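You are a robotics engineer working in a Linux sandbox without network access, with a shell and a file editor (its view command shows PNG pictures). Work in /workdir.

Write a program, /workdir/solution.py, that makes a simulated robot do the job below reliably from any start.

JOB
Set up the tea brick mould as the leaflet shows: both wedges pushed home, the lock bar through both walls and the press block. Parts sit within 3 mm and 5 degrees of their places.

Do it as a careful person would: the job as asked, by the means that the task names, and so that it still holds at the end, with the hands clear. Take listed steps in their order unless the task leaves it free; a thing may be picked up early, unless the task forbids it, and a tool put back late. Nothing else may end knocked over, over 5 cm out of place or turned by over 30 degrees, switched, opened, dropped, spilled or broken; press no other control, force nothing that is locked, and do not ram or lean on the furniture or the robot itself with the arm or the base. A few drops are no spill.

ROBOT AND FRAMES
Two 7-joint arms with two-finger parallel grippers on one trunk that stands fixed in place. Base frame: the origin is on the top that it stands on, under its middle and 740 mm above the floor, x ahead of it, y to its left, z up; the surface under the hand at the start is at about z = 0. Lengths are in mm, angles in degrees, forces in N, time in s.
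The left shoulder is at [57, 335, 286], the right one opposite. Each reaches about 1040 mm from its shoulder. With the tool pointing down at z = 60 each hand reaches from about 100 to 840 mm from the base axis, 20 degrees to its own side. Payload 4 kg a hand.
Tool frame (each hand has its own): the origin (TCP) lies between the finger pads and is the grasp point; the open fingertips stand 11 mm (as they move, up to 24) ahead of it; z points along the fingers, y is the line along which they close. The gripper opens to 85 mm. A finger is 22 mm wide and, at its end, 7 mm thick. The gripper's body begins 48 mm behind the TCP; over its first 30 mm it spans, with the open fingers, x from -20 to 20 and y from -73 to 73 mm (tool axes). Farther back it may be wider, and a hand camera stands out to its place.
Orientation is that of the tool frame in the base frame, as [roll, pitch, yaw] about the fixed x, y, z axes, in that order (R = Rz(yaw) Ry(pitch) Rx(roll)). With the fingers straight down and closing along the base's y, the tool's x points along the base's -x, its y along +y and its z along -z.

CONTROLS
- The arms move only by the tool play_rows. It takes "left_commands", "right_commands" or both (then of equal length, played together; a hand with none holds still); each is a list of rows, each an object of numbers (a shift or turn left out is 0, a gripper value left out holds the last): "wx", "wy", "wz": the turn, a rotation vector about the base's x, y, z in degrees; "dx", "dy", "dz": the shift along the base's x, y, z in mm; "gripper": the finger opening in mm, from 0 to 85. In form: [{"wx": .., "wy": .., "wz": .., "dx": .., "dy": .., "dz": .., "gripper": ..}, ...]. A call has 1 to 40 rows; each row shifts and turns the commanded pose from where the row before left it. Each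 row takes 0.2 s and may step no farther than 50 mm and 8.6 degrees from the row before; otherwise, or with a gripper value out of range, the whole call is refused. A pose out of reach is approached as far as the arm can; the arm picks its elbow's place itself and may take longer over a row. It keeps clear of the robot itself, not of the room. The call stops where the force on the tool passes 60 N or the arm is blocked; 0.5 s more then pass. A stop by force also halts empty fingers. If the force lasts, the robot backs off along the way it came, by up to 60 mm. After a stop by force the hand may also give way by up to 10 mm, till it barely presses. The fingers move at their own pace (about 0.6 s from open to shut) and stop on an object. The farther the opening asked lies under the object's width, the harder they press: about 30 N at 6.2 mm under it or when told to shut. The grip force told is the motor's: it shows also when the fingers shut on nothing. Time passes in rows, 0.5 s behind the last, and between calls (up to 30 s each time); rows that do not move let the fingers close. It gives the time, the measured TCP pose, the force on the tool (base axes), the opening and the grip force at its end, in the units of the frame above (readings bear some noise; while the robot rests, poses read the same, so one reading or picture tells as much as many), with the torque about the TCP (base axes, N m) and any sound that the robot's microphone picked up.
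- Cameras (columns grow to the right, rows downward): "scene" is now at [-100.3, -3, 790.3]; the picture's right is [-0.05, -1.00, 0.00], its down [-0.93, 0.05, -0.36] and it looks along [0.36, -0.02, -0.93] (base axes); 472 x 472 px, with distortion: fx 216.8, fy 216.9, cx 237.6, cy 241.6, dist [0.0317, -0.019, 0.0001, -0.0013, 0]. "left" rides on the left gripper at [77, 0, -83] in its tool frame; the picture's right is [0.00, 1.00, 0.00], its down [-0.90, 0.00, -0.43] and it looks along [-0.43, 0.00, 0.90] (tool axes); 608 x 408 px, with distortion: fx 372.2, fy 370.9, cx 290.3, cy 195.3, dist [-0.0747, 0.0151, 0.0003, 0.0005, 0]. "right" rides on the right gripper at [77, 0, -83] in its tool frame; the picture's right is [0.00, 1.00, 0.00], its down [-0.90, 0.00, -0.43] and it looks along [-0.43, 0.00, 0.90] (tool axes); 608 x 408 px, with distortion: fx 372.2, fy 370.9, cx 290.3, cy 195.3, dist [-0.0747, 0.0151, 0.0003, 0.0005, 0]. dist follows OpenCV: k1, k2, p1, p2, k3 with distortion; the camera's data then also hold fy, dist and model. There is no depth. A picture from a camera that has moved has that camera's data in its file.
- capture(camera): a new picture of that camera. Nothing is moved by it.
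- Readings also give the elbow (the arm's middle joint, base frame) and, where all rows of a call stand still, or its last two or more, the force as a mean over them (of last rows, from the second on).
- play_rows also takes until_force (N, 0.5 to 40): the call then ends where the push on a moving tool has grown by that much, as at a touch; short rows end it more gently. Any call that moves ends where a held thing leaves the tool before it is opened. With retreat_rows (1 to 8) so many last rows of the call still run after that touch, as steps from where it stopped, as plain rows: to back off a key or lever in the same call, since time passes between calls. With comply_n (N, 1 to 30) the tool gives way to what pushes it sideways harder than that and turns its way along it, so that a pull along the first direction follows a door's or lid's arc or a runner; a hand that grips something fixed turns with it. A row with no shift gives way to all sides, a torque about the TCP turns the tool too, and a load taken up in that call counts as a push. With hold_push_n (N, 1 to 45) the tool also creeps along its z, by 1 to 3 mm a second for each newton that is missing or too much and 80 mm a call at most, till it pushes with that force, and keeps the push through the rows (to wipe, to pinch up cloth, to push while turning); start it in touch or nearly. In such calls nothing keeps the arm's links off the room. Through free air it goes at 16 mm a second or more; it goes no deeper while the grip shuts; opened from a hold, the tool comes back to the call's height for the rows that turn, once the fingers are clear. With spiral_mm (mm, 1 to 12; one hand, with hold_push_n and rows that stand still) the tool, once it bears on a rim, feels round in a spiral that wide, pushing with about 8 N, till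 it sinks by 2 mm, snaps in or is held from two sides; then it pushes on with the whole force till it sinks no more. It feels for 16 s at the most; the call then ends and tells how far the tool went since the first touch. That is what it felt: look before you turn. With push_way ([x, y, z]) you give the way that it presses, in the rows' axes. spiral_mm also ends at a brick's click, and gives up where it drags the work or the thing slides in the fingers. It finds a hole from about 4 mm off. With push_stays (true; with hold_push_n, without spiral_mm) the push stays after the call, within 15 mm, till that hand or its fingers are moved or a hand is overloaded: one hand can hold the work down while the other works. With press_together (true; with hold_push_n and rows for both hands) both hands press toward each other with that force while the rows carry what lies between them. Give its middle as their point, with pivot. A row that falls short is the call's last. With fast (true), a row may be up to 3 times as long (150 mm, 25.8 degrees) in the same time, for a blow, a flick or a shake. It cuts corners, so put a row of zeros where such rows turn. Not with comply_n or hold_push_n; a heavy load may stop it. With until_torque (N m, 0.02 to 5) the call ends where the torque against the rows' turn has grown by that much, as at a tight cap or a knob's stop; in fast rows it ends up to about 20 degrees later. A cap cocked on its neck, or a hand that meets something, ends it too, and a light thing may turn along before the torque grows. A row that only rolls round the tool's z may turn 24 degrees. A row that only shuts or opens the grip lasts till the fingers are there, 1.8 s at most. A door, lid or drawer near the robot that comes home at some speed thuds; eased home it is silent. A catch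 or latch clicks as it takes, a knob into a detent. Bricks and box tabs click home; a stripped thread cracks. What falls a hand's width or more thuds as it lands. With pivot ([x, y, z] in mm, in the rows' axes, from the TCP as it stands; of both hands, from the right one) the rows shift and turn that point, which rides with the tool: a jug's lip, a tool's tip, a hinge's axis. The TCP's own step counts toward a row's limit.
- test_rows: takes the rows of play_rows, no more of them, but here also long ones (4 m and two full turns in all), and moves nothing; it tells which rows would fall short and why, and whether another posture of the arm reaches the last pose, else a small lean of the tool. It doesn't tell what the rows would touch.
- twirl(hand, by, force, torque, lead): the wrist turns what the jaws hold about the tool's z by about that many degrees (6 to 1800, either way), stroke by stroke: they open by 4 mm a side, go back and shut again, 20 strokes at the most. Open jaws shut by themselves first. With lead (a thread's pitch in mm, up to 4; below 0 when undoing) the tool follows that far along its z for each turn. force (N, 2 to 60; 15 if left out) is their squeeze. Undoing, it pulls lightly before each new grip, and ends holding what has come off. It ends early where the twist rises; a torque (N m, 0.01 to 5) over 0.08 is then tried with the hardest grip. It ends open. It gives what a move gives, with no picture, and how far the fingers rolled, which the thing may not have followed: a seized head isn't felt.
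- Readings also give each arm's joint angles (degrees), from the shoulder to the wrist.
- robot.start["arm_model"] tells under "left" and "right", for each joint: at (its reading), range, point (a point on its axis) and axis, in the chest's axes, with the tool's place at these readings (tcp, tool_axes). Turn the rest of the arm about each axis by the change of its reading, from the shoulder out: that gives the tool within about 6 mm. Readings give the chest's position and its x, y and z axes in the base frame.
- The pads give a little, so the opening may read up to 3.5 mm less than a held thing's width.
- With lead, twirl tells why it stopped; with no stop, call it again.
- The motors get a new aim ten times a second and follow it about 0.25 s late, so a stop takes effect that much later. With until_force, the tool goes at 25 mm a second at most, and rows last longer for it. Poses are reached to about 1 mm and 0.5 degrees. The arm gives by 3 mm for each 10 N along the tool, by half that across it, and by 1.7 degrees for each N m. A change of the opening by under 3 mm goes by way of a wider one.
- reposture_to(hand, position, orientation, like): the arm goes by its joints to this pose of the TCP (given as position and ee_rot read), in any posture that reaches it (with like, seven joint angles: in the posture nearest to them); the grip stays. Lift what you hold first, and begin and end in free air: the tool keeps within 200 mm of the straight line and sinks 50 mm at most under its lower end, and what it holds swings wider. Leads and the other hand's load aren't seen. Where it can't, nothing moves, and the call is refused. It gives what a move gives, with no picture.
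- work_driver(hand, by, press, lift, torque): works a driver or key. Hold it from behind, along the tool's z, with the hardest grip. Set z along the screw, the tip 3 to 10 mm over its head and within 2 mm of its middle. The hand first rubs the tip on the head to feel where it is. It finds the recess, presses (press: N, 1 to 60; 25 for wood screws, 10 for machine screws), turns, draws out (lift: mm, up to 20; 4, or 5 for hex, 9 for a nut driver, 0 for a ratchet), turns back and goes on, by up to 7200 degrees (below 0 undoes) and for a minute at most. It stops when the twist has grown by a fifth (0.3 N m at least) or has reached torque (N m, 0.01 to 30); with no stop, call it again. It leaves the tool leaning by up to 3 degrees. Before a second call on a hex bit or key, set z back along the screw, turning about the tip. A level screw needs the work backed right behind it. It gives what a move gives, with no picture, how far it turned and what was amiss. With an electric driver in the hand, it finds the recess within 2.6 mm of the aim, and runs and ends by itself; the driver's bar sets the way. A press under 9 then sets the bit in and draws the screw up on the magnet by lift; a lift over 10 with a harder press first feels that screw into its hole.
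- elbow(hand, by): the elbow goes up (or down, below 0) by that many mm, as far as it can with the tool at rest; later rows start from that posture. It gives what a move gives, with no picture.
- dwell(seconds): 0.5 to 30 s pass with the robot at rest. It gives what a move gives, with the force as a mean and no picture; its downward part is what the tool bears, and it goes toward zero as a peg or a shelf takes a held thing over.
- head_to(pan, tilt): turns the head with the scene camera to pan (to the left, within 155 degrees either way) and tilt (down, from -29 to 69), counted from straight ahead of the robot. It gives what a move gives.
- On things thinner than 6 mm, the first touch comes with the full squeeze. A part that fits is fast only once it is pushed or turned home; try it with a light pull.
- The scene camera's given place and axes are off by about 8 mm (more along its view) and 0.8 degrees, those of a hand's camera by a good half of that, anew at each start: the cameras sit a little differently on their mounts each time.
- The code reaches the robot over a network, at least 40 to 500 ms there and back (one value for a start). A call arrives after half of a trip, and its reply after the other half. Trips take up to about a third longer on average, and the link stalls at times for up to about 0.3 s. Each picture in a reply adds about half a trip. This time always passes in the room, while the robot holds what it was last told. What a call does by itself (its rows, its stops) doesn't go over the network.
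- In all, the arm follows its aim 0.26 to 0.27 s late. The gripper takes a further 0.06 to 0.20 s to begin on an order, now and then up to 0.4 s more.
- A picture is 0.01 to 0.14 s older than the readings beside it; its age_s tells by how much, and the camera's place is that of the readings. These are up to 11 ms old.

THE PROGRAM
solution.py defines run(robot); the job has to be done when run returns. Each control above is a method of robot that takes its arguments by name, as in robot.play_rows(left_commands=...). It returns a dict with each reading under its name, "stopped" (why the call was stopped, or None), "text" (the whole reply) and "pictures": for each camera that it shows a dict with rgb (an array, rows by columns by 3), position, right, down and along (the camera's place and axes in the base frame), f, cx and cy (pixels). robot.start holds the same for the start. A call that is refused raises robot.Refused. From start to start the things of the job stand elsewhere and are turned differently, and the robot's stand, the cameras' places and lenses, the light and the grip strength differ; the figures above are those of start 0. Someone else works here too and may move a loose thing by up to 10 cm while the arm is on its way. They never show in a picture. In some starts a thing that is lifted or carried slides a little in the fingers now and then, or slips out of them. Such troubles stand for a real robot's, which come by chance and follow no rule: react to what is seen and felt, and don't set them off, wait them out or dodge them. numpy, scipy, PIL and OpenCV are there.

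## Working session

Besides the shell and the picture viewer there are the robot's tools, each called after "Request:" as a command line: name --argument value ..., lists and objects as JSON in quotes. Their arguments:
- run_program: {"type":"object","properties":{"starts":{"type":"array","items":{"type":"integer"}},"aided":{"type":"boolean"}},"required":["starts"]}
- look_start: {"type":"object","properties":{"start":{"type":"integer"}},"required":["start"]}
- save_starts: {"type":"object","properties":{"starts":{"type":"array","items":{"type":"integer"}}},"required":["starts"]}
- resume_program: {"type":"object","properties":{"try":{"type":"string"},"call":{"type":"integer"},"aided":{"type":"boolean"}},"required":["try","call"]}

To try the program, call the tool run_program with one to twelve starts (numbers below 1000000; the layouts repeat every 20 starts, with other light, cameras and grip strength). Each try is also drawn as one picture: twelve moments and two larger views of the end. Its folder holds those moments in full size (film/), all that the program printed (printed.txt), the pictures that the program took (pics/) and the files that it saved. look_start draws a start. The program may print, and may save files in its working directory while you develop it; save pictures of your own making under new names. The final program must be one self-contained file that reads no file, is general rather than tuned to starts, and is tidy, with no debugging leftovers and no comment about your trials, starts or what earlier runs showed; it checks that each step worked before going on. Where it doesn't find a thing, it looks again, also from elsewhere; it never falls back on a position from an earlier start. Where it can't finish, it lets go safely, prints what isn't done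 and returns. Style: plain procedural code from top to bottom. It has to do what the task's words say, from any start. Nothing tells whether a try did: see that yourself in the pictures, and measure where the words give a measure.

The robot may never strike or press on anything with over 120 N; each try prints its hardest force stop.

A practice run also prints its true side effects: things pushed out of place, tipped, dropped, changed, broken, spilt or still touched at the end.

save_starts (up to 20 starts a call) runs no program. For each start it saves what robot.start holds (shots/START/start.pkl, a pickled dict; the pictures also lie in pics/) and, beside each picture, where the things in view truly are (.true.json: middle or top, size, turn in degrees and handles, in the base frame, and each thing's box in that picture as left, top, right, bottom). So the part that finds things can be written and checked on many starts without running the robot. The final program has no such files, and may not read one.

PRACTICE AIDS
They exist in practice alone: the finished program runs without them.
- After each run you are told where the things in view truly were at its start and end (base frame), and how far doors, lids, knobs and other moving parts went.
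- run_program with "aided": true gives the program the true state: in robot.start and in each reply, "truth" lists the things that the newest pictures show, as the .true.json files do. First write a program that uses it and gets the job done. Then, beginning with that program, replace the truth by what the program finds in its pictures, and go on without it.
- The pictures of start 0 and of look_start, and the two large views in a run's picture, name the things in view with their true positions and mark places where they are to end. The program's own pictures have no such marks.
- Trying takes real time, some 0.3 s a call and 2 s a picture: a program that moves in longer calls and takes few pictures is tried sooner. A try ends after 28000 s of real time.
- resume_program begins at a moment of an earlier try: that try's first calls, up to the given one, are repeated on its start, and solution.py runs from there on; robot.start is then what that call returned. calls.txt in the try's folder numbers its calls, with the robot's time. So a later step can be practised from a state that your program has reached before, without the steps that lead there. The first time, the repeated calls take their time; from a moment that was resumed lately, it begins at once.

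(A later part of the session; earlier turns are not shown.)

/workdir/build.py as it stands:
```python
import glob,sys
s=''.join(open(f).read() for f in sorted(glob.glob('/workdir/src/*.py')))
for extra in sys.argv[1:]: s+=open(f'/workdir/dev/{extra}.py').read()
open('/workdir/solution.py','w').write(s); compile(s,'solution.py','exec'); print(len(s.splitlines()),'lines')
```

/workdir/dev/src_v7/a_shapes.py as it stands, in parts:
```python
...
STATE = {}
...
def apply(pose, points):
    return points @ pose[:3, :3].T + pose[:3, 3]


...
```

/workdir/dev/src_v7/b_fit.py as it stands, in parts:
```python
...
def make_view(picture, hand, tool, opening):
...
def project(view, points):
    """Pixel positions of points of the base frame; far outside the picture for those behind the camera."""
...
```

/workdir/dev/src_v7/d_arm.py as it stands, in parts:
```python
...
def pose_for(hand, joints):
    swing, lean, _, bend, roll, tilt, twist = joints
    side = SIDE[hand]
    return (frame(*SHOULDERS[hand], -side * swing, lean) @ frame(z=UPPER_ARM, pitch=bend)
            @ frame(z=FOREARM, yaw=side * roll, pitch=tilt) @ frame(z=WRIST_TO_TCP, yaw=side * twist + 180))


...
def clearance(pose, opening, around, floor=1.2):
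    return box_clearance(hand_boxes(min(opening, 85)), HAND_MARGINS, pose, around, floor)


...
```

View /tmp/a.png

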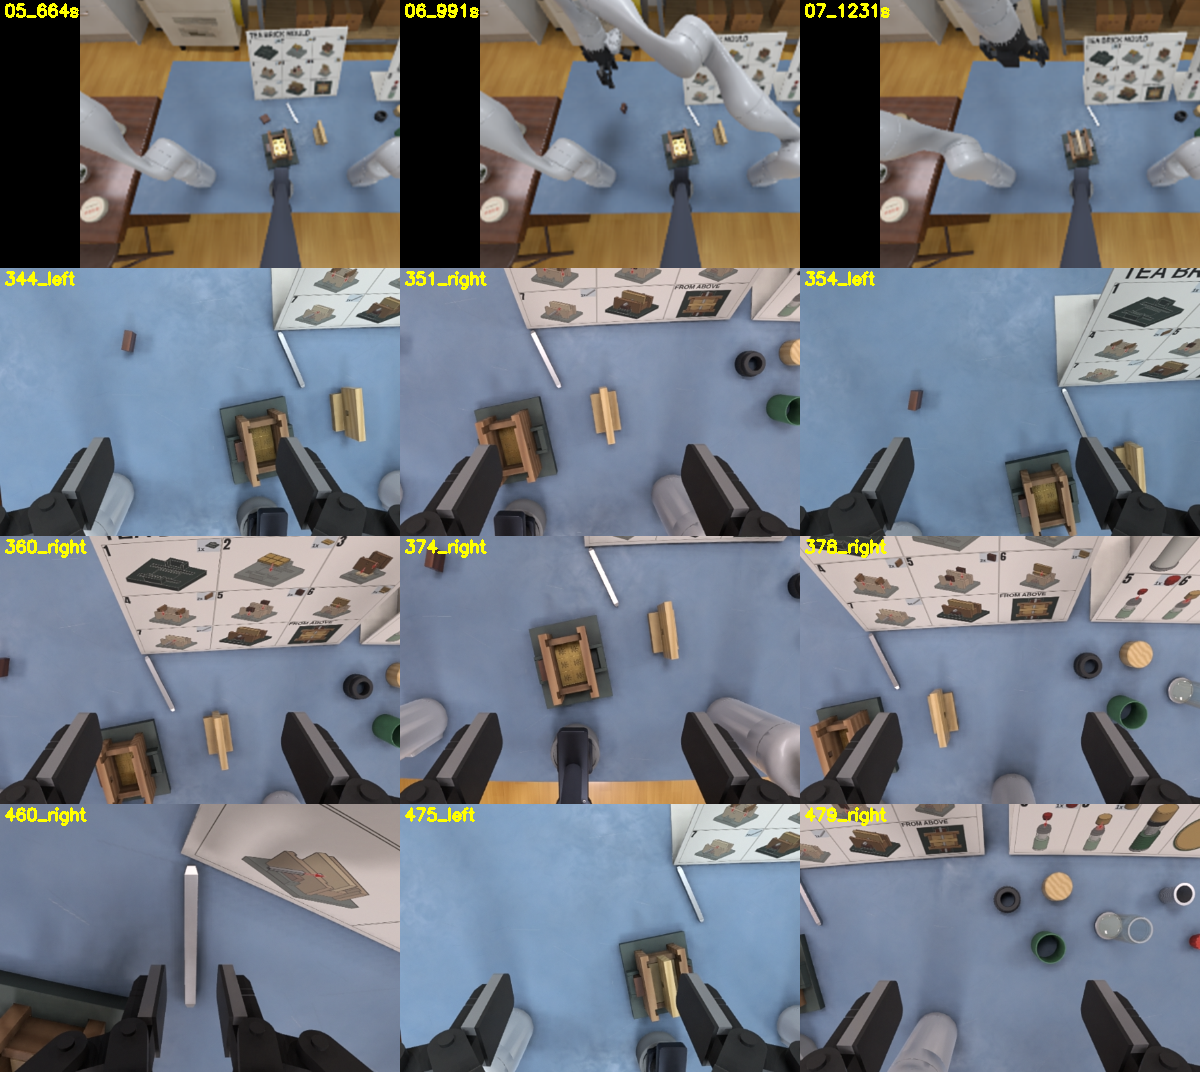

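```bash
cd /workdir && sed -n 225,300p runs/034_start217/calls.txt | awk '{printf "%s:%s:%s ", $1,$2,substr($4,1,4)}'; echo; cd runs/034_start217; python - <<'E'
import json,glob,cv2,numpy as np
fs=[]
for f in sorted(glob.glob('pics/*.json')):
    n=int(f.split('/')[-1][:3])
    if 255<n<345:
        j=json.load(open(f)); print(f.split('/')[-1][:-5],[round(x) for x in j['position']],[round(x,1) for x in j['along']],end=' | '); fs.append(f[:-5]+'.png')
def rd(f):
    im=cv2.resize(cv2.imread(f),(300,201)); cv2.putText(im,f.split('/')[-1][:-4],(4,16),0,0.55,(0,255,255),2); return im
ims=[rd(f) for f in fs[-25:]]
while len(ims)%5: ims.append(ims[0]*0)
cv2.imwrite('/tmp/a.png',np.vstack([np.hstack(ims[i:i+5]) for i in range(0,len(ims),5)]))
E
```

```text
225:628.4:capt 226:636.8:repo 227:636.9:capt 228:641.6:repo 229:641.8:capt 230:646.2:repo 231:655.6:repo 232:655.7:capt 233:664.1:repo 234:664.2:capt 235:669.0:repo 236:669.0:capt 237:687.0:repo 238:689.2:play 239:689.3:capt 240:695.9:repo 241:696.0:capt 242:702.9:repo 243:703.0:capt 244:705.5:play 245:709.0:repo 246:712.4:repo 247:722.1:repo 248:724.3:play 249:724.4:capt 250:731.9:repo 251:732.0:capt 252:738.9:repo 253:739.0:capt 254:753.4:play 255:758.9:repo 256:760.8:play 257:764.6:repo 258:768.4:repo 259:771.0:play 260:771.1:capt 261:772.8:play 262:776.2:play 263:777.4:play 264:779.0:play 265:781.8:play 266:785.6:play 267:789.9:repo 268:792.2:repo 269:794.4:repo 270:796.2:play 271:796.3:capt 272:800.8:play 273:803.3:play 274:805.1:play 275:809.2:play 276:813.2:play 277:815.0:play 278:824.4:repo 279:826.3:play 280:831.9:repo 281:834.1:play 282:834.2:capt 283:835.9:play 284:839.3:play 285:840.6:play 286:842.2:play 287:845.0:play 288:847.0:play 289:849.5:repo 290:851.0:play 291:855.1:play 292:856.9:play 293:858.7:play 294:865.3:repo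 295:865.5:capt 296:871.7:repo 297:871.8:capt 298:878.1:repo 299:880.0:play 300:883.0:repo 
257_left [280, 679, 519] [-0.1, 0.0, -1.0] | 259_right [450, -120, 519] [-0.1, -0.0, -1.0] | 261_right [450, -400, 520] [-0.1, 0.0, -1.0] | 263_right [280, -680, 520] [-0.1, -0.0, -1.0] | 266_left [231, 29, 519] [-0.1, 0.0, -1.0] | 268_left [382, 579, 520] [-0.1, -0.0, -1.0] | 270_left [401, 279, 520] [-0.1, 0.0, -1.0] | 273_right [229, -30, 520] [-0.1, -0.0, -1.0] | 276_right [379, -580, 520] [-0.1, -0.0, -1.0] | 278_right [399, -281, 520] [-0.1, 0.0, -1.0] | 281_right [310, -22, 220] [0.1, 0.4, -0.9] | 283_right [439, 78, 220] [-0.4, 0.0, -0.9] | 286_right [284, 167, 219] [0.2, -0.4, -0.9] | 292_left [285, 167, 218] [0.2, -0.4, -0.9] | 294_left [440, 76, 219] [-0.4, 0.0, -0.9] | 296_left [285, -13, 219] [0.2, 0.4, -0.9] | 304_right [253, 216, 128] [0.4, -0.7, -0.6] | 317_right [395, 270, 232] [-0.0, 0.4, -0.9] | 328_left [396, 391, 206] [-0.0, -0.4, -0.9] | 342_left [330, 450, 520] [-0.1, -0.0, -1.0] | 344_left [331, 149, 519] [-0.1, 0.0, -1.0] | 
```

View /tmp/a.png

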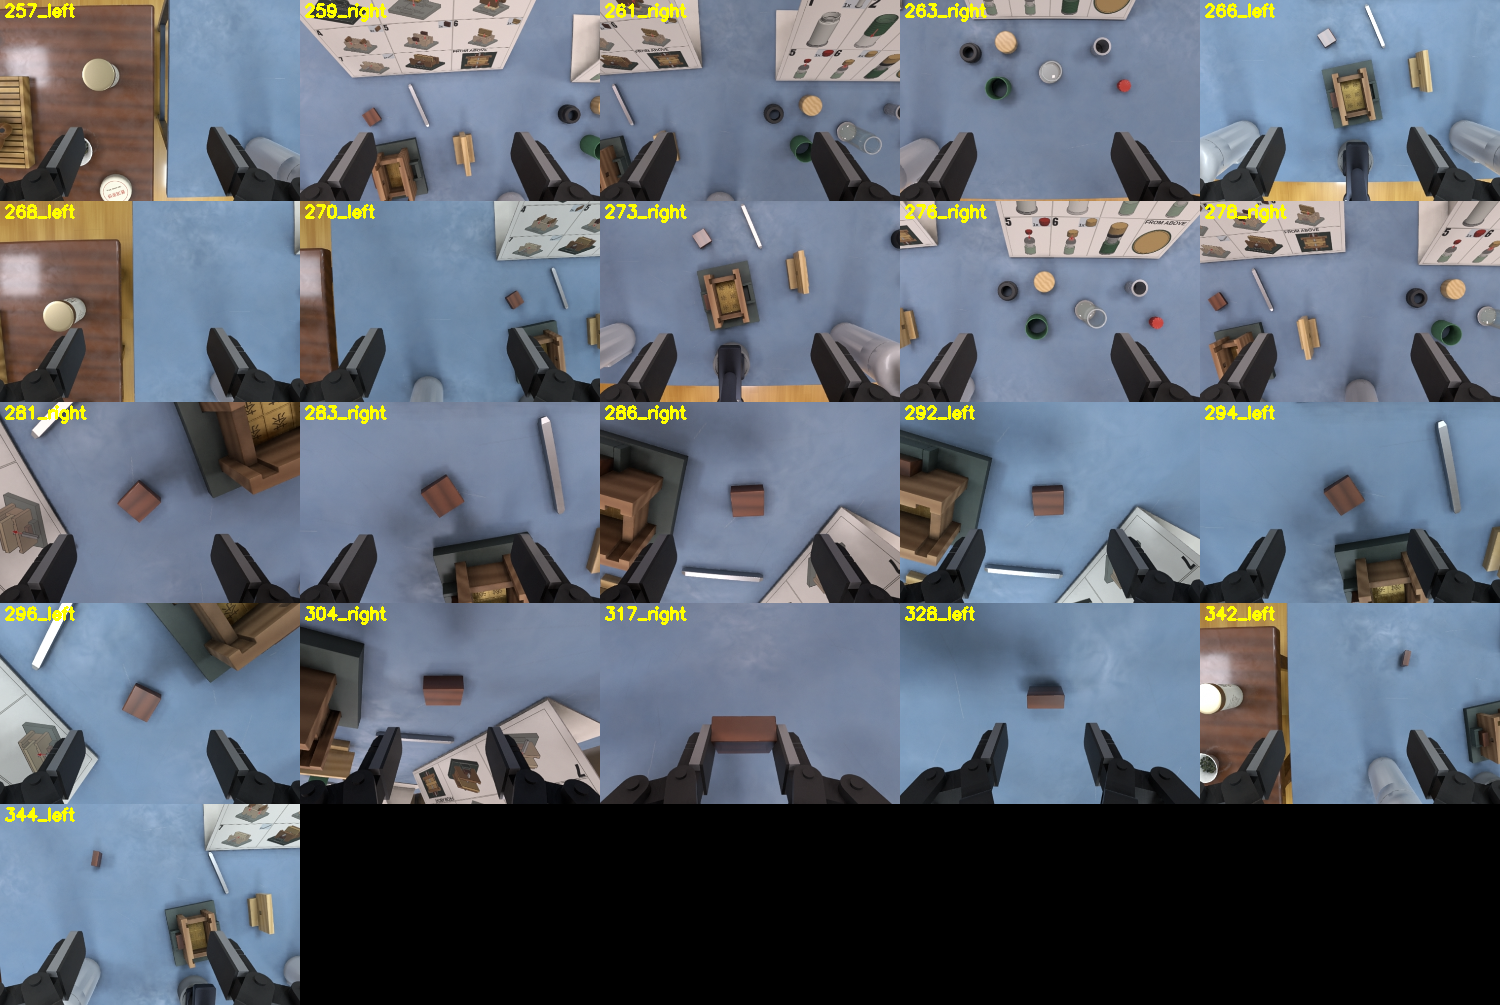

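```bash
cd /workdir && cat > solution.py <<'E'
def run(robot):
    s = robot.start
    print({k: s[k] for k in s if k.startswith('right_') and k[6:] in ('position', 'ee_rot', 'joint angles', 'elbow', 'wrist_force')}, s.get('stopped'))
    robot.capture(camera='scene')
E
```

```text
(no output)
```

Request:
resume_program --try "034_start217" --call 277 --aided true

```text
start 217: the program ran to its end; ended at 815 s after 1 calls; force stops 0; side effects: none; picture: runs/035_start217/film.png
truly, at the start (base frame, mm): iron mould bed middle [184.0, 8.0, 19.0], turned -168.0 degrees; brass pattern plate middle [310.0, 160.0, 6.0], turned 78.0 degrees; long mould wall middle [422.0, 224.0, 36.0], turned -90.0 degrees; short mould wall middle [442.0, 334.0, 18.0], turned 113.0 degrees; dark wedge middle [182.0, 197.0, 19.0], turned -54.0 degrees; long mould wall middle [384.0, -180.0, 36.0], turned -84.0 degrees; short mould wall middle [111.0, -209.0, 18.0], turned -162.0 degrees; dark wedge middle [156.0, -315.0, 19.0], turned 106.0 degrees; press block middle [248.0, -182.0, 31.0], turned 9.0 degrees; steel lock bar middle [374.0, -55.0, 5.0], turned 113.0 degrees; brick mould leaflet middle [561.0, -72.0, 133.0], turned -87.0 degrees; flask collar middle [350.0, -485.0, 15.0], turned -90.0 degrees
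truly, at the end (base frame, mm): iron mould bed middle [184.0, 8.0, 19.0], turned -168.0 degrees; brass pattern plate middle [184.0, 7.0, 21.0], turned 12.0 degrees; long mould wall middle [177.0, 41.0, 46.0], turned 12.0 degrees; short mould wall middle [231.0, 16.0, 36.0], turned 11.0 degrees; dark wedge middle [173.0, 56.0, 37.0], turned 12.0 degrees; long mould wall middle [191.0, -27.0, 46.0], turned -168.0 degrees; short mould wall middle [137.0, -3.0, 36.0], turned 12.0 degrees; dark wedge middle [395.0, 307.0, 19.0], turned 0.0 degrees; press block middle [248.0, -182.0, 31.0], turned 9.0 degrees; steel lock bar middle [374.0, -55.0, 5.0], turned 113.0 degrees; tea tin lid middle [290.0, 790.0, 81.0], turned 90.0 degrees; tea tin middle [290.0, 790.0, 34.0], turned 90.0 degrees
{'right_position': [395.0, 357.2, 240.7], 'right_ee_rot': [179.8, -52.9, 90.0], 'right_wrist_force': [0.5, -0.3, 0.2], 'right_joint angles': [54.6, 42.8, 3.2, 79.3, 107.3, -32.2, -87.1], 'right_elbow': [229.2, -98.5, 593.9]} None
```

Request:
resume_program --try "034_start217" --call 278 --aided true

```text
start 217: the program ran to its end; ended at 824 s after 1 calls; force stops 0; side effects: none; picture: runs/036_start217/film.png
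truly, at the start (base frame, mm): iron mould bed middle [184.0, 8.0, 19.0], turned -168.0 degrees; brass pattern plate middle [310.0, 160.0, 6.0], turned 78.0 degrees; long mould wall middle [422.0, 224.0, 36.0], turned -90.0 degrees; short mould wall middle [442.0, 334.0, 18.0], turned 113.0 degrees; dark wedge middle [182.0, 197.0, 19.0], turned -54.0 degrees; long mould wall middle [384.0, -180.0, 36.0], turned -84.0 degrees; short mould wall middle [111.0, -209.0, 18.0], turned -162.0 degrees; dark wedge middle [156.0, -315.0, 19.0], turned 106.0 degrees; press block middle [248.0, -182.0, 31.0], turned 9.0 degrees; steel lock bar middle [374.0, -55.0, 5.0], turned 113.0 degrees; brick mould leaflet middle [561.0, -72.0, 133.0], turned -87.0 degrees; flask collar middle [350.0, -485.0, 15.0], turned -90.0 degrees
truly, at the end (base frame, mm): iron mould bed middle [184.0, 8.0, 19.0], turned -168.0 degrees; brass pattern plate middle [184.0, 7.0, 21.0], turned 12.0 degrees; long mould wall middle [177.0, 41.0, 46.0], turned 12.0 degrees; short mould wall middle [231.0, 16.0, 36.0], turned 11.0 degrees; dark wedge middle [173.0, 56.0, 37.0], turned 12.0 degrees; long mould wall middle [191.0, -27.0, 46.0], turned -168.0 degrees; short mould wall middle [137.0, -3.0, 36.0], turned 12.0 degrees; dark wedge middle [395.0, 307.0, 19.0], turned 0.0 degrees; press block middle [248.0, -182.0, 31.0], turned 9.0 degrees; steel lock bar middle [364.0, -57.0, 5.0], turned 115.0 degrees; tea tin lid middle [290.0, 790.0, 81.0], turned 90.0 degrees; glass flask middle [295.0, -700.0, 60.0], turned -90.0 degrees; tea tin middle [290.0, 790.0, 34.0], turned 90.0 degrees; leaf basket middle [360.0, -830.0, 27.0], turned -90.0 degrees; tea flask leaflet middle [539.0, -700.0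, 133.0], turned -90.0 degrees; grip sleeve middle [255.0, -565.0, 28.0], turned -90.0 degrees
{'right_position': [299.4, -760.4, 379.7], 'right_ee_rot': [179.9, 0.1, -59.8], 'right_wrist_force': [0.4, 0.0, -0.5], 'right_joint angles': [-60.6, 25.3, 0.7, 60.6, -0.2, 94.3, 1.4], 'right_elbow': [143.9, -491.7, 667.3]} None
```

```bash
cd /workdir && python build.py; ls -d runs/03[5-9]*; ls runs/035*/pics runs/036*/pics
```

```text
1741 lines
runs/035_start217
runs/036_start217
runs/035_start217/pics:
324_scene.json
324_scene.png

runs/036_start217/pics:
326_scene.json
326_scene.png
```

```bash
cd /workdir && export OMP_NUM_THREADS=1 OPENBLAS_NUM_THREADS=1 && python - <<'E'
import json
for n in (17,0,19):
    for t in json.load(open(f'/workdir/shots/{n}/pics/000_scene.true.json'))['things']:
        if 'leaflet' in t['name']: print(t)
E
cat > dev/t19.py <<'E'
exec(open('/workdir/dev/data.py').read())
import warnings; warnings.simplefilter('ignore')
def six(T): return np.round(np.r_[T[:3, 3], Rotation.from_matrix(T[:3, :3]).as_euler('xyz', degrees=True)])
D=pickle.load(open('runs/029_start97/views.pkl','rb')); STATE.update(D['state'])
L=STATE['leaflets']; print(L[L[:,2]<1][::6,:2].T)
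a=np.array([54.6, 42.8, 0, 79.3, 107.3, -32.2, -87.1]); b=np.array([-60.6, 25.3, 0, 60.6, -0.2, 94.3, 1.4])
around=np.insert(L,3,6,axis=1)
for q in np.linspace(a,b,21):
    p=pose_for('right',q); print(six(p),apply(p,np.array([0,0,-309.4])).round(),round(clearance(p,47,around,56)))
ims=[]
for v in D['views']:
    if v['n']<40 and v['tool'][2,3]>400 and abs(v['tool'][1,3])<500:
        view=make_view(dict(v['pic'],rgb=cv2.imdecode(v['pic']['rgb'],1)),v['hand'],v['tool'],v['opening'])
        im=np.ascontiguousarray(np.clip(view['image'],0,255).astype(np.uint8)[:,:,::-1])
        for q in project(view,L): cv2.circle(im,tuple(q.astype(int)),1,(0,0,255),-1)
        ims.append(im)
ims=ims[:4]
cv2.imwrite('/tmp/a.png',np.vstack([np.hstack(ims[:2]),np.hstack(ims[2:])]))
E
python dev/t19.py
```

```text
{'name': 'brick mould leaflet', 'centre': [561.0, -72.0, 133.0], 'size': [420.0, 193.0, 265.0], 'yaw': -87.0, 'tilt': 0, 'foot_top_z': [0.0, 265.0], 'box': [178, 142, 293, 226]}
{'name': 'brick mould leaflet', 'centre': [544.0, 60.0, 133.0], 'size': [420.0, 193.0, 265.0], 'yaw': -90.0, 'tilt': 0, 'foot_top_z': [0.0, 265.0], 'box': [147, 103, 266, 190]}
{'name': 'brick mould leaflet', 'centre': [487.0, 142.0, 133.0], 'size': [420.0, 193.0, 265.0], 'yaw': -89.0, 'tilt': 0, 'foot_top_z': [0.0, 265.0], 'box': [163, 161, 276, 238]}
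[[  537.5   497.5   442.5   442.5   442.5   442.5   442.5   442.5   442.5   477.5   472.5   467.5   467.5   462.5   457.5   457.5   397.5   397.5   297.5   297.5
    337.5   297.5]
 [-1000.   -940.   -880.   -820.   -760.   -700.   -640.   -580.   -520.   -260.   -200.   -140.    -80.    -20.     40.    100.    665.    725.    785.    845.
    905.    965. ]]
[ 365.  371.  247. -177.  -54.   90.] [380. 120. 427.] 30
[473. 343. 276. 175. -58.  85.] [424.  86. 440.] 30
[577. 294. 304. 167. -60.  81.] [464.  48. 453.] 30
[670. 224. 330. 159. -62.  75.] [499.   5. 466.] 30
[749. 137. 353. 153. -63.  69.] [530. -41. 479.] 30
[811.  36. 372. 148. -63.  61.] [556. -90. 492.] 30
[853. -73. 387. 145. -62.  52.] [ 576. -142.  506.] 30
[ 875. -185.  397.  144.  -61.   42.] [ 591. -195.  519.] 30
[ 877. -297.  403.  144.  -59.   30.] [ 600. -249.  532.] 30
[ 860. -402.  404.  146.  -57.   18.] [ 603. -304.  545.] 30
[ 827. -499.  402.  148.  -53.    7.] [ 600. -358.  558.] 30
[ 781. -583.  397.  150.  -49.   -4.] [ 591. -412.  572.] 30
[ 726. -653.  390.  152.  -45.  -15.] [ 577. -464.  585.] 30
[ 666. -707.  382.  155.  -39.  -24.] [ 557. -514.  598.] 30
[ 603. -747.  374.  157.  -34.  -33.] [ 533. -561.  611.] 30
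[ 540. -773.  367.  160.  -28.  -40.] [ 503. -605.  624.] 30
[ 482. -787.  363.  163.  -22.  -46.] [ 470. -645.  637.] 30
[ 428. -790.  361.  167.  -16.  -51.] [ 432. -681.  650.] 30
[ 380. -785.  363.  171.  -10.  -55.] [ 391. -712.  663.] 30
[ 338. -774.  369.  175.   -5.  -58.] [ 348. -739.  676.] 30
[ 303. -758.  379. -180.    0.  -59.] [ 302. -760.  689.] 30
```

View /tmp/a.png

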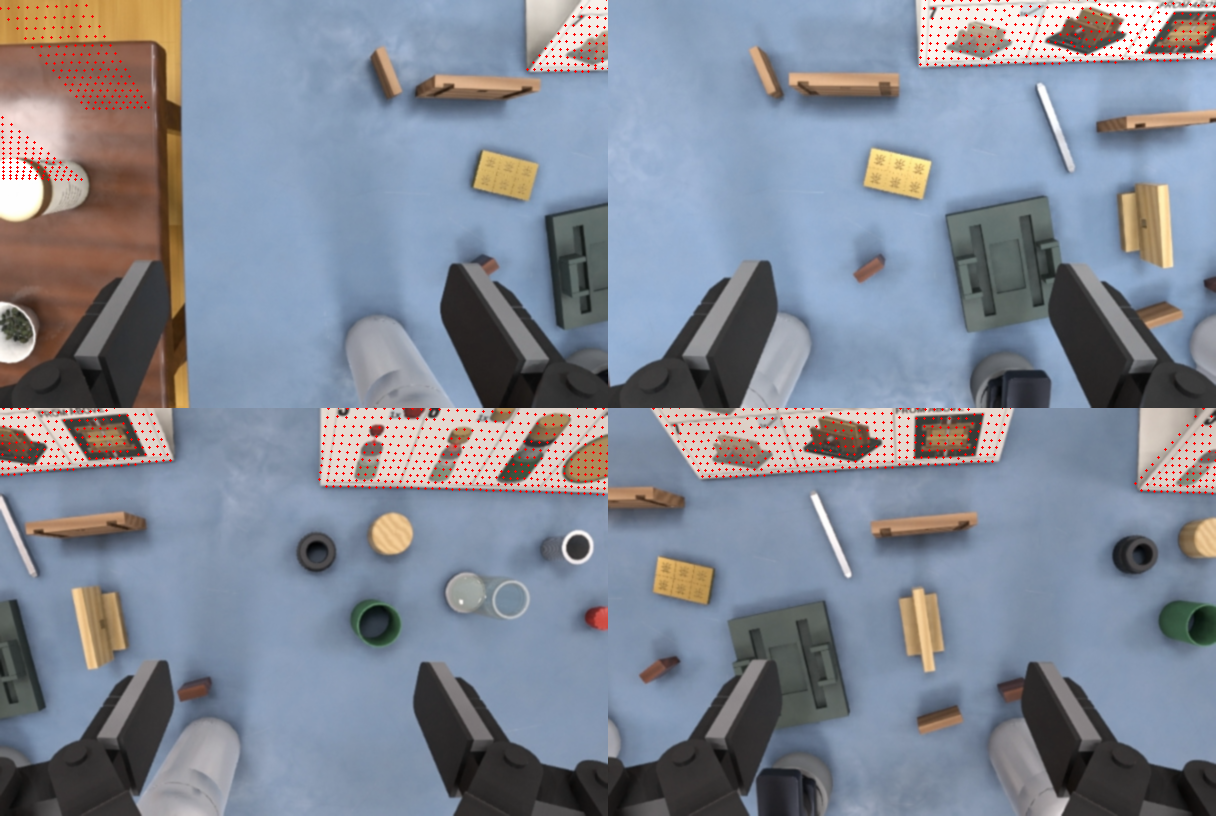

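```bash
cd /workdir && wc -l src/*.py && cat src/d_arm.py
```

```text
  235 src/a_shapes.py
  180 src/b_fit.py
  260 src/c_find.py
  264 src/d_arm.py
  182 src/e_survey.py
  243 src/f_plan.py
  377 src/g_steps.py
 1741 total
# ---------------------------------------------------------------- reach and clearance

SHOULDERS = {'left': np.array([60, 330, 285.8]), 'right': np.array([60, -330, 285.8])}
SIDE = {'left': 1, 'right': -1}
UPPER_ARM, FOREARM, WRIST_TO_TCP = 420.8, 314.4, 309.4
DOWN = frame(roll=180)
HAND_MARGINS = np.array([0, 0, 0, 1, 1, 1, 1, 2, 3, 5, 3, 3, 3])
TRAVEL_FLOOR = 56


def joints_for(hand, pose):
    """The joint angles that reach a pose (or each of many) with the elbow up; a stretched or folded arm if out of reach."""
    x, y, z = (pose[..., :3, 3] - WRIST_TO_TCP * pose[..., :3, 2] - SHOULDERS[hand]).T
    span = np.clip(np.sqrt(x * x + y * y + z * z), 110, UPPER_ARM + FOREARM - 0.01)
    bend = np.arccos((span ** 2 - UPPER_ARM ** 2 - FOREARM ** 2) / (2 * UPPER_ARM * FOREARM))
    swing = np.arctan2(y, x)
    lean = np.arctan2(np.hypot(x, y), z) - np.arctan2(FOREARM * np.sin(bend), UPPER_ARM + FOREARM * np.cos(bend))
    forearm = Rotation.from_euler('yz', np.transpose([lean + bend, swing]))
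    (xx, yx, _), (xy, yy, _), (xz, yz, zz) = (forearm.inv().as_matrix() @ pose[..., :3, :3] * [-1, -1, 1]).T
    sign = np.where(xz >= 0, 1, -1)
    roll = np.arctan2(sign * yz, sign * xz)
    tilt = sign * np.arccos(np.clip(zz, -1, 1))
    twist = np.arctan2(yx - xy, xx + yy) - roll
    side = SIDE[hand]
    return wrap(np.degrees([-side * swing, lean, 0 * lean, bend, side * roll, tilt, side * twist]))


def pose_for(hand, joints):
    swing, lean, _, bend, roll, tilt, twist = joints
    side = SIDE[hand]
    return (frame(*SHOULDERS[hand], -side * swing, lean) @ frame(z=UPPER_ARM, pitch=bend)
            @ frame(z=FOREARM, yaw=side * roll, pitch=tilt) @ frame(z=WRIST_TO_TCP, yaw=side * twist + 180))


def posture_at(hand, pose):
    """The joint angles after a straight move to a pose; the wrist stays the way round that it is now."""
    joints = joints_for(hand, pose)
    other_way = wrap(joints * (1, 1, 1, 1, 1, -1, 1) + (0, 0, 0, 0, 180, 0, 180))
    return min(joints, other_way, key=lambda angles: norm(angles - reading(hand, 'joint angles')))


def leeway(hand, pose):
    """Degrees left to the nearest joint limit, or mm from the gripper to a shoulder; below zero where the arm should not go."""
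    swing, _, _, bend, roll, tilt, twist = joints_for(hand, pose)
    x, y, z = (pose[..., :3, 3] - 70 * pose[..., :3, 2]).T
    to_shoulder = norm([x - 60, abs(y) - 330, np.maximum(z - 320, 0)], axis=0) - 128
    return np.min([bend - 14, 2 * (142.5 - bend), 112 - abs(tilt), 168 - abs(twist),
                   168 - abs(wrap(roll + twist)), 102 - swing, 150 + swing, to_shoulder], axis=0)


def column(foot, head, radius):
    ring = radius * np.array([(np.cos(angle), np.sin(angle), 0) for angle in np.arange(16) * np.pi / 8])
    return (np.linspace(foot, head, int(norm(np.subtract(head, foot)) / 15) + 2)[:, None] + ring).reshape(-1, 3)


def obstacles(hand, spared=None):
    """Surface points of all that the hand must keep clear of, each with the margin that it asks for."""
    side = -SIDE[hand]
    robot = np.vstack([column((0, 0, 0), (0, 0, 110), 50), column((0, 0, 110), (-130, 0, 790), 22),
                       column((60, 330, 0), (60, 330, 340), 46), column((60, -330, 0), (60, -330, 340), 46),
                       column((60, 330 * side, 286), (155, 510 * side, 650), 50)])
    groups = [(robot, 20), (STATE['leaflets'], 6)]
    for thing in without(STATE['things'], spared):
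        groups.append((surface_of(thing), 4 if is_loose(thing) else 1.2))
    return np.vstack([np.insert(points, 3, margin, axis=1) for points, margin in groups])


def box_clearance(boxes, extra, pose, around, floor):
    """The least room left between boxes at a pose and the obstacles or a floor, after their margins."""
    low, high = boxes[:, ::2], boxes[:, 1::2]
    local = apply(inv(pose), around[:, :3])
    local[:, 1] = abs(local[:, 1])
    near = ((local > low.min(0) - 50) & (local < high.max(0) + 50)).all(1)
    gaps = norm(np.maximum(np.maximum(low[:, None] - local[near], local[near] - high[:, None]), 0), axis=2)
    up = pose[2, :3] * (1, -np.sign(pose[2, 1]), 1)
    heights = pose[2, 3] + np.minimum(low * up, high * up).sum(1) - floor
    return min((gaps - around[near, 3] - extra[:, None]).min(initial=30), (heights - extra).min())


def clearance(pose, opening, around, floor=1.2):
    return box_clearance(hand_boxes(min(opening, 85)), HAND_MARGINS, pose, around, floor)


def load_clearance(kind, pose, around, floor):
    corners = SHAPES[kind]['corners']
    bounds = np.stack([corners.min(0), corners.max(0)], 1).reshape(1, 6)
    return box_clearance(bounds, np.zeros(1), pose, around, floor)


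# ---------------------------------------------------------------- moving

def command(control, **arguments):
    STATE['reply'] = getattr(STATE['robot'], control)(**arguments)
    return STATE['reply']


def reading(hand, name):
    return STATE['reply'][f'{hand}_{name}']


def tool_of(hand):
    roll, pitch, yaw = reading(hand, 'ee_rot')
    return frame(*reading(hand, 'position'), yaw, pitch, roll)


def look(hand):
    picture = STATE['robot'].capture(camera=hand)['pictures'][hand]
    return make_view(picture, hand, tool_of(hand), reading(hand, 'opening'))


def rows_between(start, end, pace):
    shift, turn = difference(start, end)
    count = int(max(norm(shift) / pace, norm(turn) / 7.5)) + 1
    return [dict(zip(('dx', 'dy', 'dz', 'wx', 'wy', 'wz'), map(float, np.r_[shift, turn] / count)))] * count


def follow_load(hand):
    """Carry the held part's pose along with the hand, and notice if the fingers have lost it."""
    load = STATE['load'].get(hand)
    if load:
        load['thing']['pose'] = tool_of(hand) @ load['in_hand']
        if reading(hand, 'opening') < load['width'] - 5:
            del STATE['load'][hand]
            STATE['things'] = without(STATE['things'], load['thing'])
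            STATE['dropped'].add(load['thing']['kind'])
            raise Setback(f"the {load['thing']['kind']} slipped out of the fingers")


def play(hand, rows, **options):
    """Play any number of rows; tell why they were stopped, if they were."""
    stopped = None
    while rows and not stopped:
        stopped = command('play_rows', **{hand + '_commands': rows[:40]}, **options)['stopped']
        rows = rows[40:]
    follow_load(hand)
    return stopped


def pause(count, **row):
    return [dict(row, dx=0)] * count


def line_to(hand, pose, pace=20, **options):
    """Go straight to a pose. The arm scatters round its aim by half a millimetre, so a small miss counts only in part."""
    start = tool_of(hand)
    shift, turn = difference(STATE['aim'][hand], start)
    if norm(shift) < 2 and norm(turn) < 1:
        start = moved(STATE['aim'][hand], 0.4 * shift, 0.4 * turn)
    STATE['aim'][hand] = pose
    return play(hand, rows_between(start, pose, pace) + pause(2), **options)


def set_fingers(hand, opening):
    play(hand, pause(3, gripper=float(min(opening, 85))))


def route(hand, end, opening, load=None, start=None):
    """A free way to a pose: straight moves out, swings by the joints, straight moves in. None if there is none.

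    It is a list of poses, each with whether the joints swing to it. It begins where the hand is, unless a start is given.
    """
    start, first_posture = (tool_of(hand), posture_at) if start is None else (start, joints_for)
    around = obstacles(hand, load and load['thing'])

    def room(pose, floor):
        gap = clearance(pose, opening, around, floor)
        return min(gap, load_clearance(load['thing']['kind'], pose @ load['in_hand'], around, floor)) if load else gap

    def can_slide(here, there):
        """Never closer to anything than at the outset, or than the margins allow."""
        shift, least = there[:3, 3] - here[:3, 3], min(0, room(here, -50)) - 1
        steps = np.linspace(0, shift, int(norm(shift) / 25) + 2)
        return leeway(hand, there) > -2 and all(room(moved(here, step), -50) > least for step in steps)

    def can_swing(here, there, needed):
        steps = np.linspace(here, there, int(abs(here - there).max() / 3) + 2)
        return all(room(pose_for(hand, joints), TRAVEL_FLOOR) >= needed for joints in steps)

    def exits(pose, height):
        """Straight ways from a pose to about that height, where there is room to swing."""
        top = next((raised(pose, rise) for rise in np.arange(height - pose[2, 3], 0, -10)
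                    if leeway(hand, raised(pose, rise)) > 0), pose)
        ways = [[pose, top]]
        for shift in ((90, 0, 0), (70, -70 * np.sign(pose[1, 3]), 0), (-70, 0, 0), (150, 0, 0), (0, 70, 0), (0, -70, 0)):
            ways += [[pose, top, moved(top, shift)], [pose, moved(pose, shift), moved(top, shift)]][:1 + (pose[2, 3] > 110)]
        return [way for way in ways if room(way[-1], TRAVEL_FLOOR) >= 8 and all(map(can_slide, way, way[1:]))]

    lowest = 240 if max(start[2, 3], end[2, 3]) > 330 else 0
    heights = [height for height in (0, 120, 150, 180, 210, 240, 290, 340, 400) if height >= lowest]
    for height in heights:
        options = []
        for out, back in itertools.product(exits(start, height), exits(end, height)):
            middle = pose_for(hand, (first_posture(hand, out[-1]) + joints_for(hand, back[-1])) / 2)
            detours = [[]] + [[moved(middle, (shift, 0, max(0, height - middle[2, 3])))] for shift in (-80, 80, -180)]
            options += [(max(height, 100) + 25 * len(out + back + detour) - 3 * needed, needed, out, detour, back)
                        for detour, needed in itertools.product(detours, (20, 8))]
        for _, needed, out, detour, back in sorted(options, key=lambda option: option[0]):
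            swings = [*detour, back[-1]]
            postures = [first_posture(hand, out[-1]), *(joints_for(hand, pose) for pose in swings)]
            if all(leeway(hand, pose) > 0 for pose in detour) and all(map(can_swing, postures, postures[1:], [needed] * 2)):
                legs = (out[1:], False), (swings, True), (back[-2::-1], False)
                return [(pose, by_joints) for poses, by_joints in legs for pose in poses]
    return None


def route_by_hub(hand, end, opening, load):
    """A free way to a pose that first leads to a spot high over the middle of the table. None if there is none."""
    for y, yaw in itertools.product((0, 300, -300), (0, 90, -90, 180)):
        hub = frame(300, y, 260, yaw) @ DOWN
        if leeway(hand, hub) > 0 and (there := route(hand, hub, opening, load)):
            if onward := route(hand, end, opening, load, hub):
                return there + onward
    return None


def is_at(hand, pose, within):
    return max(map(norm, difference(tool_of(hand), pose))) <= within


def swing_to(hand, joints, splits=2):
    """Go to a posture in free air by the joints; if that is refused, in shorter swings, and at last in straight moves."""
    pose = pose_for(hand, joints)
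    angles = Rotation.from_matrix(pose[:3, :3]).as_euler('xyz', degrees=True)
    try:
        command('reposture_to', hand=hand, position=pose[:3, 3].tolist(), orientation=angles.tolist(), like=joints.tolist())
    except STATE['robot'].Refused:
        if splits:
            swing_to(hand, (posture_at(hand, tool_of(hand)) + joints) / 2, splits - 1)
            swing_to(hand, joints, splits - 1)
        else:
            line_to(hand, pose)
    follow_load(hand)
    if STATE['reply']['stopped'] or not is_at(hand, pose, 8):
        raise Setback(f'the {hand} hand was held up on its way')


def travel(hand, end, opening=None):
    """Take the hand, with what it holds, to a pose in free air; the fingers change their opening once it has risen."""
    widest, load = max(reading(hand, 'opening'), opening or 0), STATE['load'].get(hand)
    stops = route(hand, end, widest, load) or route_by_hub(hand, end, widest, load)
    if stops is None:
        raise Setback(f'no free way for the {hand} hand')
    for stop, by_joints in stops:
        if not is_at(hand, stop, 3):
            if by_joints:
                swing_to(hand, joints_for(hand, stop))
            elif line_to(hand, stop):
                raise Setback(f'the {hand} hand was held up on its way')
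        if opening and abs(opening - reading(hand, 'opening')) > 3:
            set_fingers(hand, opening)
    if not is_at(hand, end, 8):
        raise Setback(f'the {hand} hand did not arrive')


def parking_pose(hand):
    return frame(300, 760 * SIDE[hand], 380, 60 * SIDE[hand]) @ DOWN


def make_way_for(hand):
    other = HANDS[hand == 'left']
    if norm(difference(tool_of(other), parking_pose(other))[0]) > 30:
        travel(other, parking_pose(other))
```

```bash
cd /workdir && cat src/e_survey.py
```

```text
# ---------------------------------------------------------------- looking around

WANTED = {'bed': 1, 'press block': 1, 'long wall': 2, 'plate': 1, 'short wall': 2, 'wedge': 2, 'lock bar': 1}
ORDER = ('plate', 'long wall', 'long wall', 'short wall', 'short wall', 'wedge', 'wedge', 'press block', 'lock bar')
IN_SEAT = (0.5, 0.5, 0.1, 0.3, 0.1, 0.4)
SURVEYS = ([(330, 450), (330, 150)], [(450, 120), (450, 400), (280, 680)], [(230, 30), (380, 580), (400, 280)])


def the_bed():
    return STATE['things'][0]


def seated(kind):
    return [part for part in the_bed()['parts'] if part['kind'] == kind]


def parts_done():
    return len(the_bed()['parts']) if STATE['things'] else 0


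def next_kind():
    return (*ORDER, None)[parts_done()]


def overhead_pose(x, y):
    """The tool pose from which the hand's camera looks almost straight down from high above that spot."""
    return frame(x, y, 520, pitch=-20) @ DOWN @ frame(*-NOMINAL_MOUNT[:3, 3])


def survey(spots):
    views = []
    for hand in HANDS:
        if tool_of(HANDS[hand == 'left'])[1, 3] * SIDE[hand] > -400:
            make_way_for(hand)
        for x, y in spots:
            travel(hand, overhead_pose(x, y * SIDE[hand]), 85)
            views.append(look(hand))
    return views


def viewpoints(hand, target, count):
    """Up to `count` reachable tool poses that see the target from close by and from different sides."""
    around = obstacles(hand)
    options = []
    for distance, pitch, yaw in itertools.product((240, 320, 420), (0, -20, 15, -40), range(0, 360, 15)):
        camera = frame(*target, yaw, pitch) @ DOWN @ moved(NOMINAL_MOUNT, -NOMINAL_MOUNT[:3, 3]) @ frame(z=-distance)
        pose = camera @ inv(NOMINAL_MOUNT)
        if leeway(hand, pose) > 4 and clearance(pose, 85, around) > 25:
            options.append((distance / 4 + abs(pitch), yaw, pose))
    chosen = []
    while options and len(chosen) < count:
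        costs = [cost - min([abs(wrap(yaw - other[1])) for other in chosen] + [120]) for cost, yaw, _ in options]
        chosen.append(options[np.argmin(costs)])
        options = [option for option in options if abs(wrap(option[1] - chosen[-1][1])) > 25]
    return sorted((pose for _, _, pose in chosen), key=lambda pose: joints_for(hand, pose)[6])


def look_around(spot, count):
    """Close pictures of a spot from several sides, by each hand in turn."""
    for hand in HANDS[::-1]:
        make_way_for(hand)
        for pose in viewpoints(hand, spot, count):
            if route(hand, pose, 85):
                travel(hand, pose, 85)
                yield look(hand)


def calibrate(bed, views):
    """Find how the hand cameras sit on their mounts, by looking at the bed from several sides."""
    fit(views, [bed], ON_TABLE, reach=14, calibrate=True)
    close = []
    for view in look_around(centre_of(bed), 4):
        close.append(view)
        fit(views + close, [bed], ON_TABLE, reach=30, calibrate=True)
    if min((agreement([view], bed) for view in close), default=0) < 0.5:
        raise Setback('the pictures of the bed do not agree')
    return close


def missing_parts():
    known = [thing['kind'] for thing in STATE['things']]
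    return [kind for kind, count in WANTED.items() for _ in range(count - known.count(kind))]


def find_fallen(views, kind):
    """A part that lies anyhow, or None: find its colour over the mat, then look there from several sides."""
    cells = lattice((-60, -840, 3), (700, 840, 130), 6)
    mat = ndimage.binary_closing(STATE['bare'], np.ones((45, 45)))
    votes = sum(colour_votes(view, kind, STATE['things'], cells) for view in views)
    votes = ndimage.gaussian_filter(np.maximum(votes, 0) ** 2, 1.5) * np.exp(-norm(cells - centre_of(the_bed()), axis=3) / 300)
    votes[~mat[tuple(((cells - FLOOR_PLAN[0, 0]) // CELL).astype(int).T[:2])].T] = 0
    for post in (*SHOULDERS.values(), np.zeros(3)):
        votes[norm((cells - post)[..., :2], axis=3) < 65] = 0
    for _ in range(5 if kind == next_kind() else 2):
        spot = cells.reshape(-1, 3)[votes.argmax()]
        votes[norm(cells - spot, axis=3) < 60] = 0
        close = list(look_around(spot, 3))
        if close and (thing := find_anyhow(close, kind, STATE['things'], spot)):
            return thing
    return None


def find_parts(views):
    """Find the loose parts: first those that stand as they did, with more pictures while any is missing, then the others."""
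    for spots in (*SURVEYS[1:], None):
        for kind in missing_parts():
            if kind not in STATE['dropped'] and (thing := find(views, kind, STATE['things'])):
                STATE['things'].append(thing)
        if spots and missing_parts():
            views += survey(spots)
    map_table(views)
    for kind in missing_parts():
        if thing := find_in_seat(views, kind) or find_fallen(views, kind):
            STATE['things'].append(thing)
    map_strangers()


def first_look():
    """Find the bed, calibrate the hand cameras on it, and find the parts."""
    STATE.update(things=[], mount={hand: NOMINAL_MOUNT for hand in HANDS})
    views, beds = [], []
    for spots in SURVEYS:
        if not beds:
            views += survey(spots)
            map_table(views)
            beds = [bed for view in views if (bed := find([view], 'bed', [], least=0.45))]
    if not beds:
        raise Setback('the bed is not to be seen')
    STATE['things'] = [dict(max(beds, key=lambda bed: bed['score']), parts=[])]
    close = calibrate(the_bed(), views)
    find_parts(views)
    fit(views + close, STATE['things'], ON_TABLE, widths=(3, 2, 1.5), calibrate=True)
    STATE['calibrated'] = True


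def find_mould(views):
    """Find the bed again, with the parts that sit in it; tell whether it is there."""
    bed, results = the_bed(), []
    rough = [pose for view in views for _, pose in guesses(view, 'bed', [])]
    last = bed['pose']
    for pose in [last, *rough, *(pose @ frame(yaw=180) for pose in rough)]:
        put(bed, pose)
        fit(views, [bed], ON_TABLE, bed['parts'], reach=8)
        mould = [bed, *bed['parts']]
        score = np.mean([agreement(views, thing, mould) for thing in mould]) * min(1, agreement(views, bed, mould) / 0.55)
        results.append((score - norm(difference(last, bed['pose'])[1]) / 3000, bed['pose']))
    score, pose = max(results, key=lambda result: result[0])
    put(bed, pose if score > 0.4 else last)
    return score > 0.4


def check_seat(views, part):
    """Measure a part that should be in its seat, or the bar along its holes; tell how well the pictures bear that out."""
    spread = (5, 0.5, 0.1, 0.1, 0.1, 0.4) if part['kind'] == 'lock bar' else IN_SEAT
    fit(views, [part], spread, STATE['things'], axes=part['pose'], widths=(4, 2, 1.5))
    return agreement(views, part, STATE['things']) * min(1, own_colour(views, part, STATE['things']) / 0.3)


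def find_in_seat(views, kind):
    """The part that is next in turn, now added to the mould, if it has come to rest in its seat after all; else None."""
    if kind != next_kind():
        return None
    outs = range(-64, 65, 4) if kind == 'lock bar' else (0,)
    trials = [dict(kind=kind, seat=goal['seat'], pose=goal['pose'] @ frame(out)) for goal in seats_for(kind)[:4] for out in outs]
    scores = [check_seat(views, trial) for trial in trials]
    if max(scores) < 0.6:
        return None
    the_bed()['parts'].append(trials[np.argmax(scores)])
    return the_bed()['parts'][-1]


def look_again():
    """After a setback nothing is taken for granted: find the mould and all loose parts afresh."""
    views = survey(SURVEYS[0])
    for spots in SURVEYS[1:]:
        if find_mould(views):
            break
        views += survey(spots)
    STATE['things'] = [the_bed(), *the_bed()['parts']]
    find_parts(views)
```

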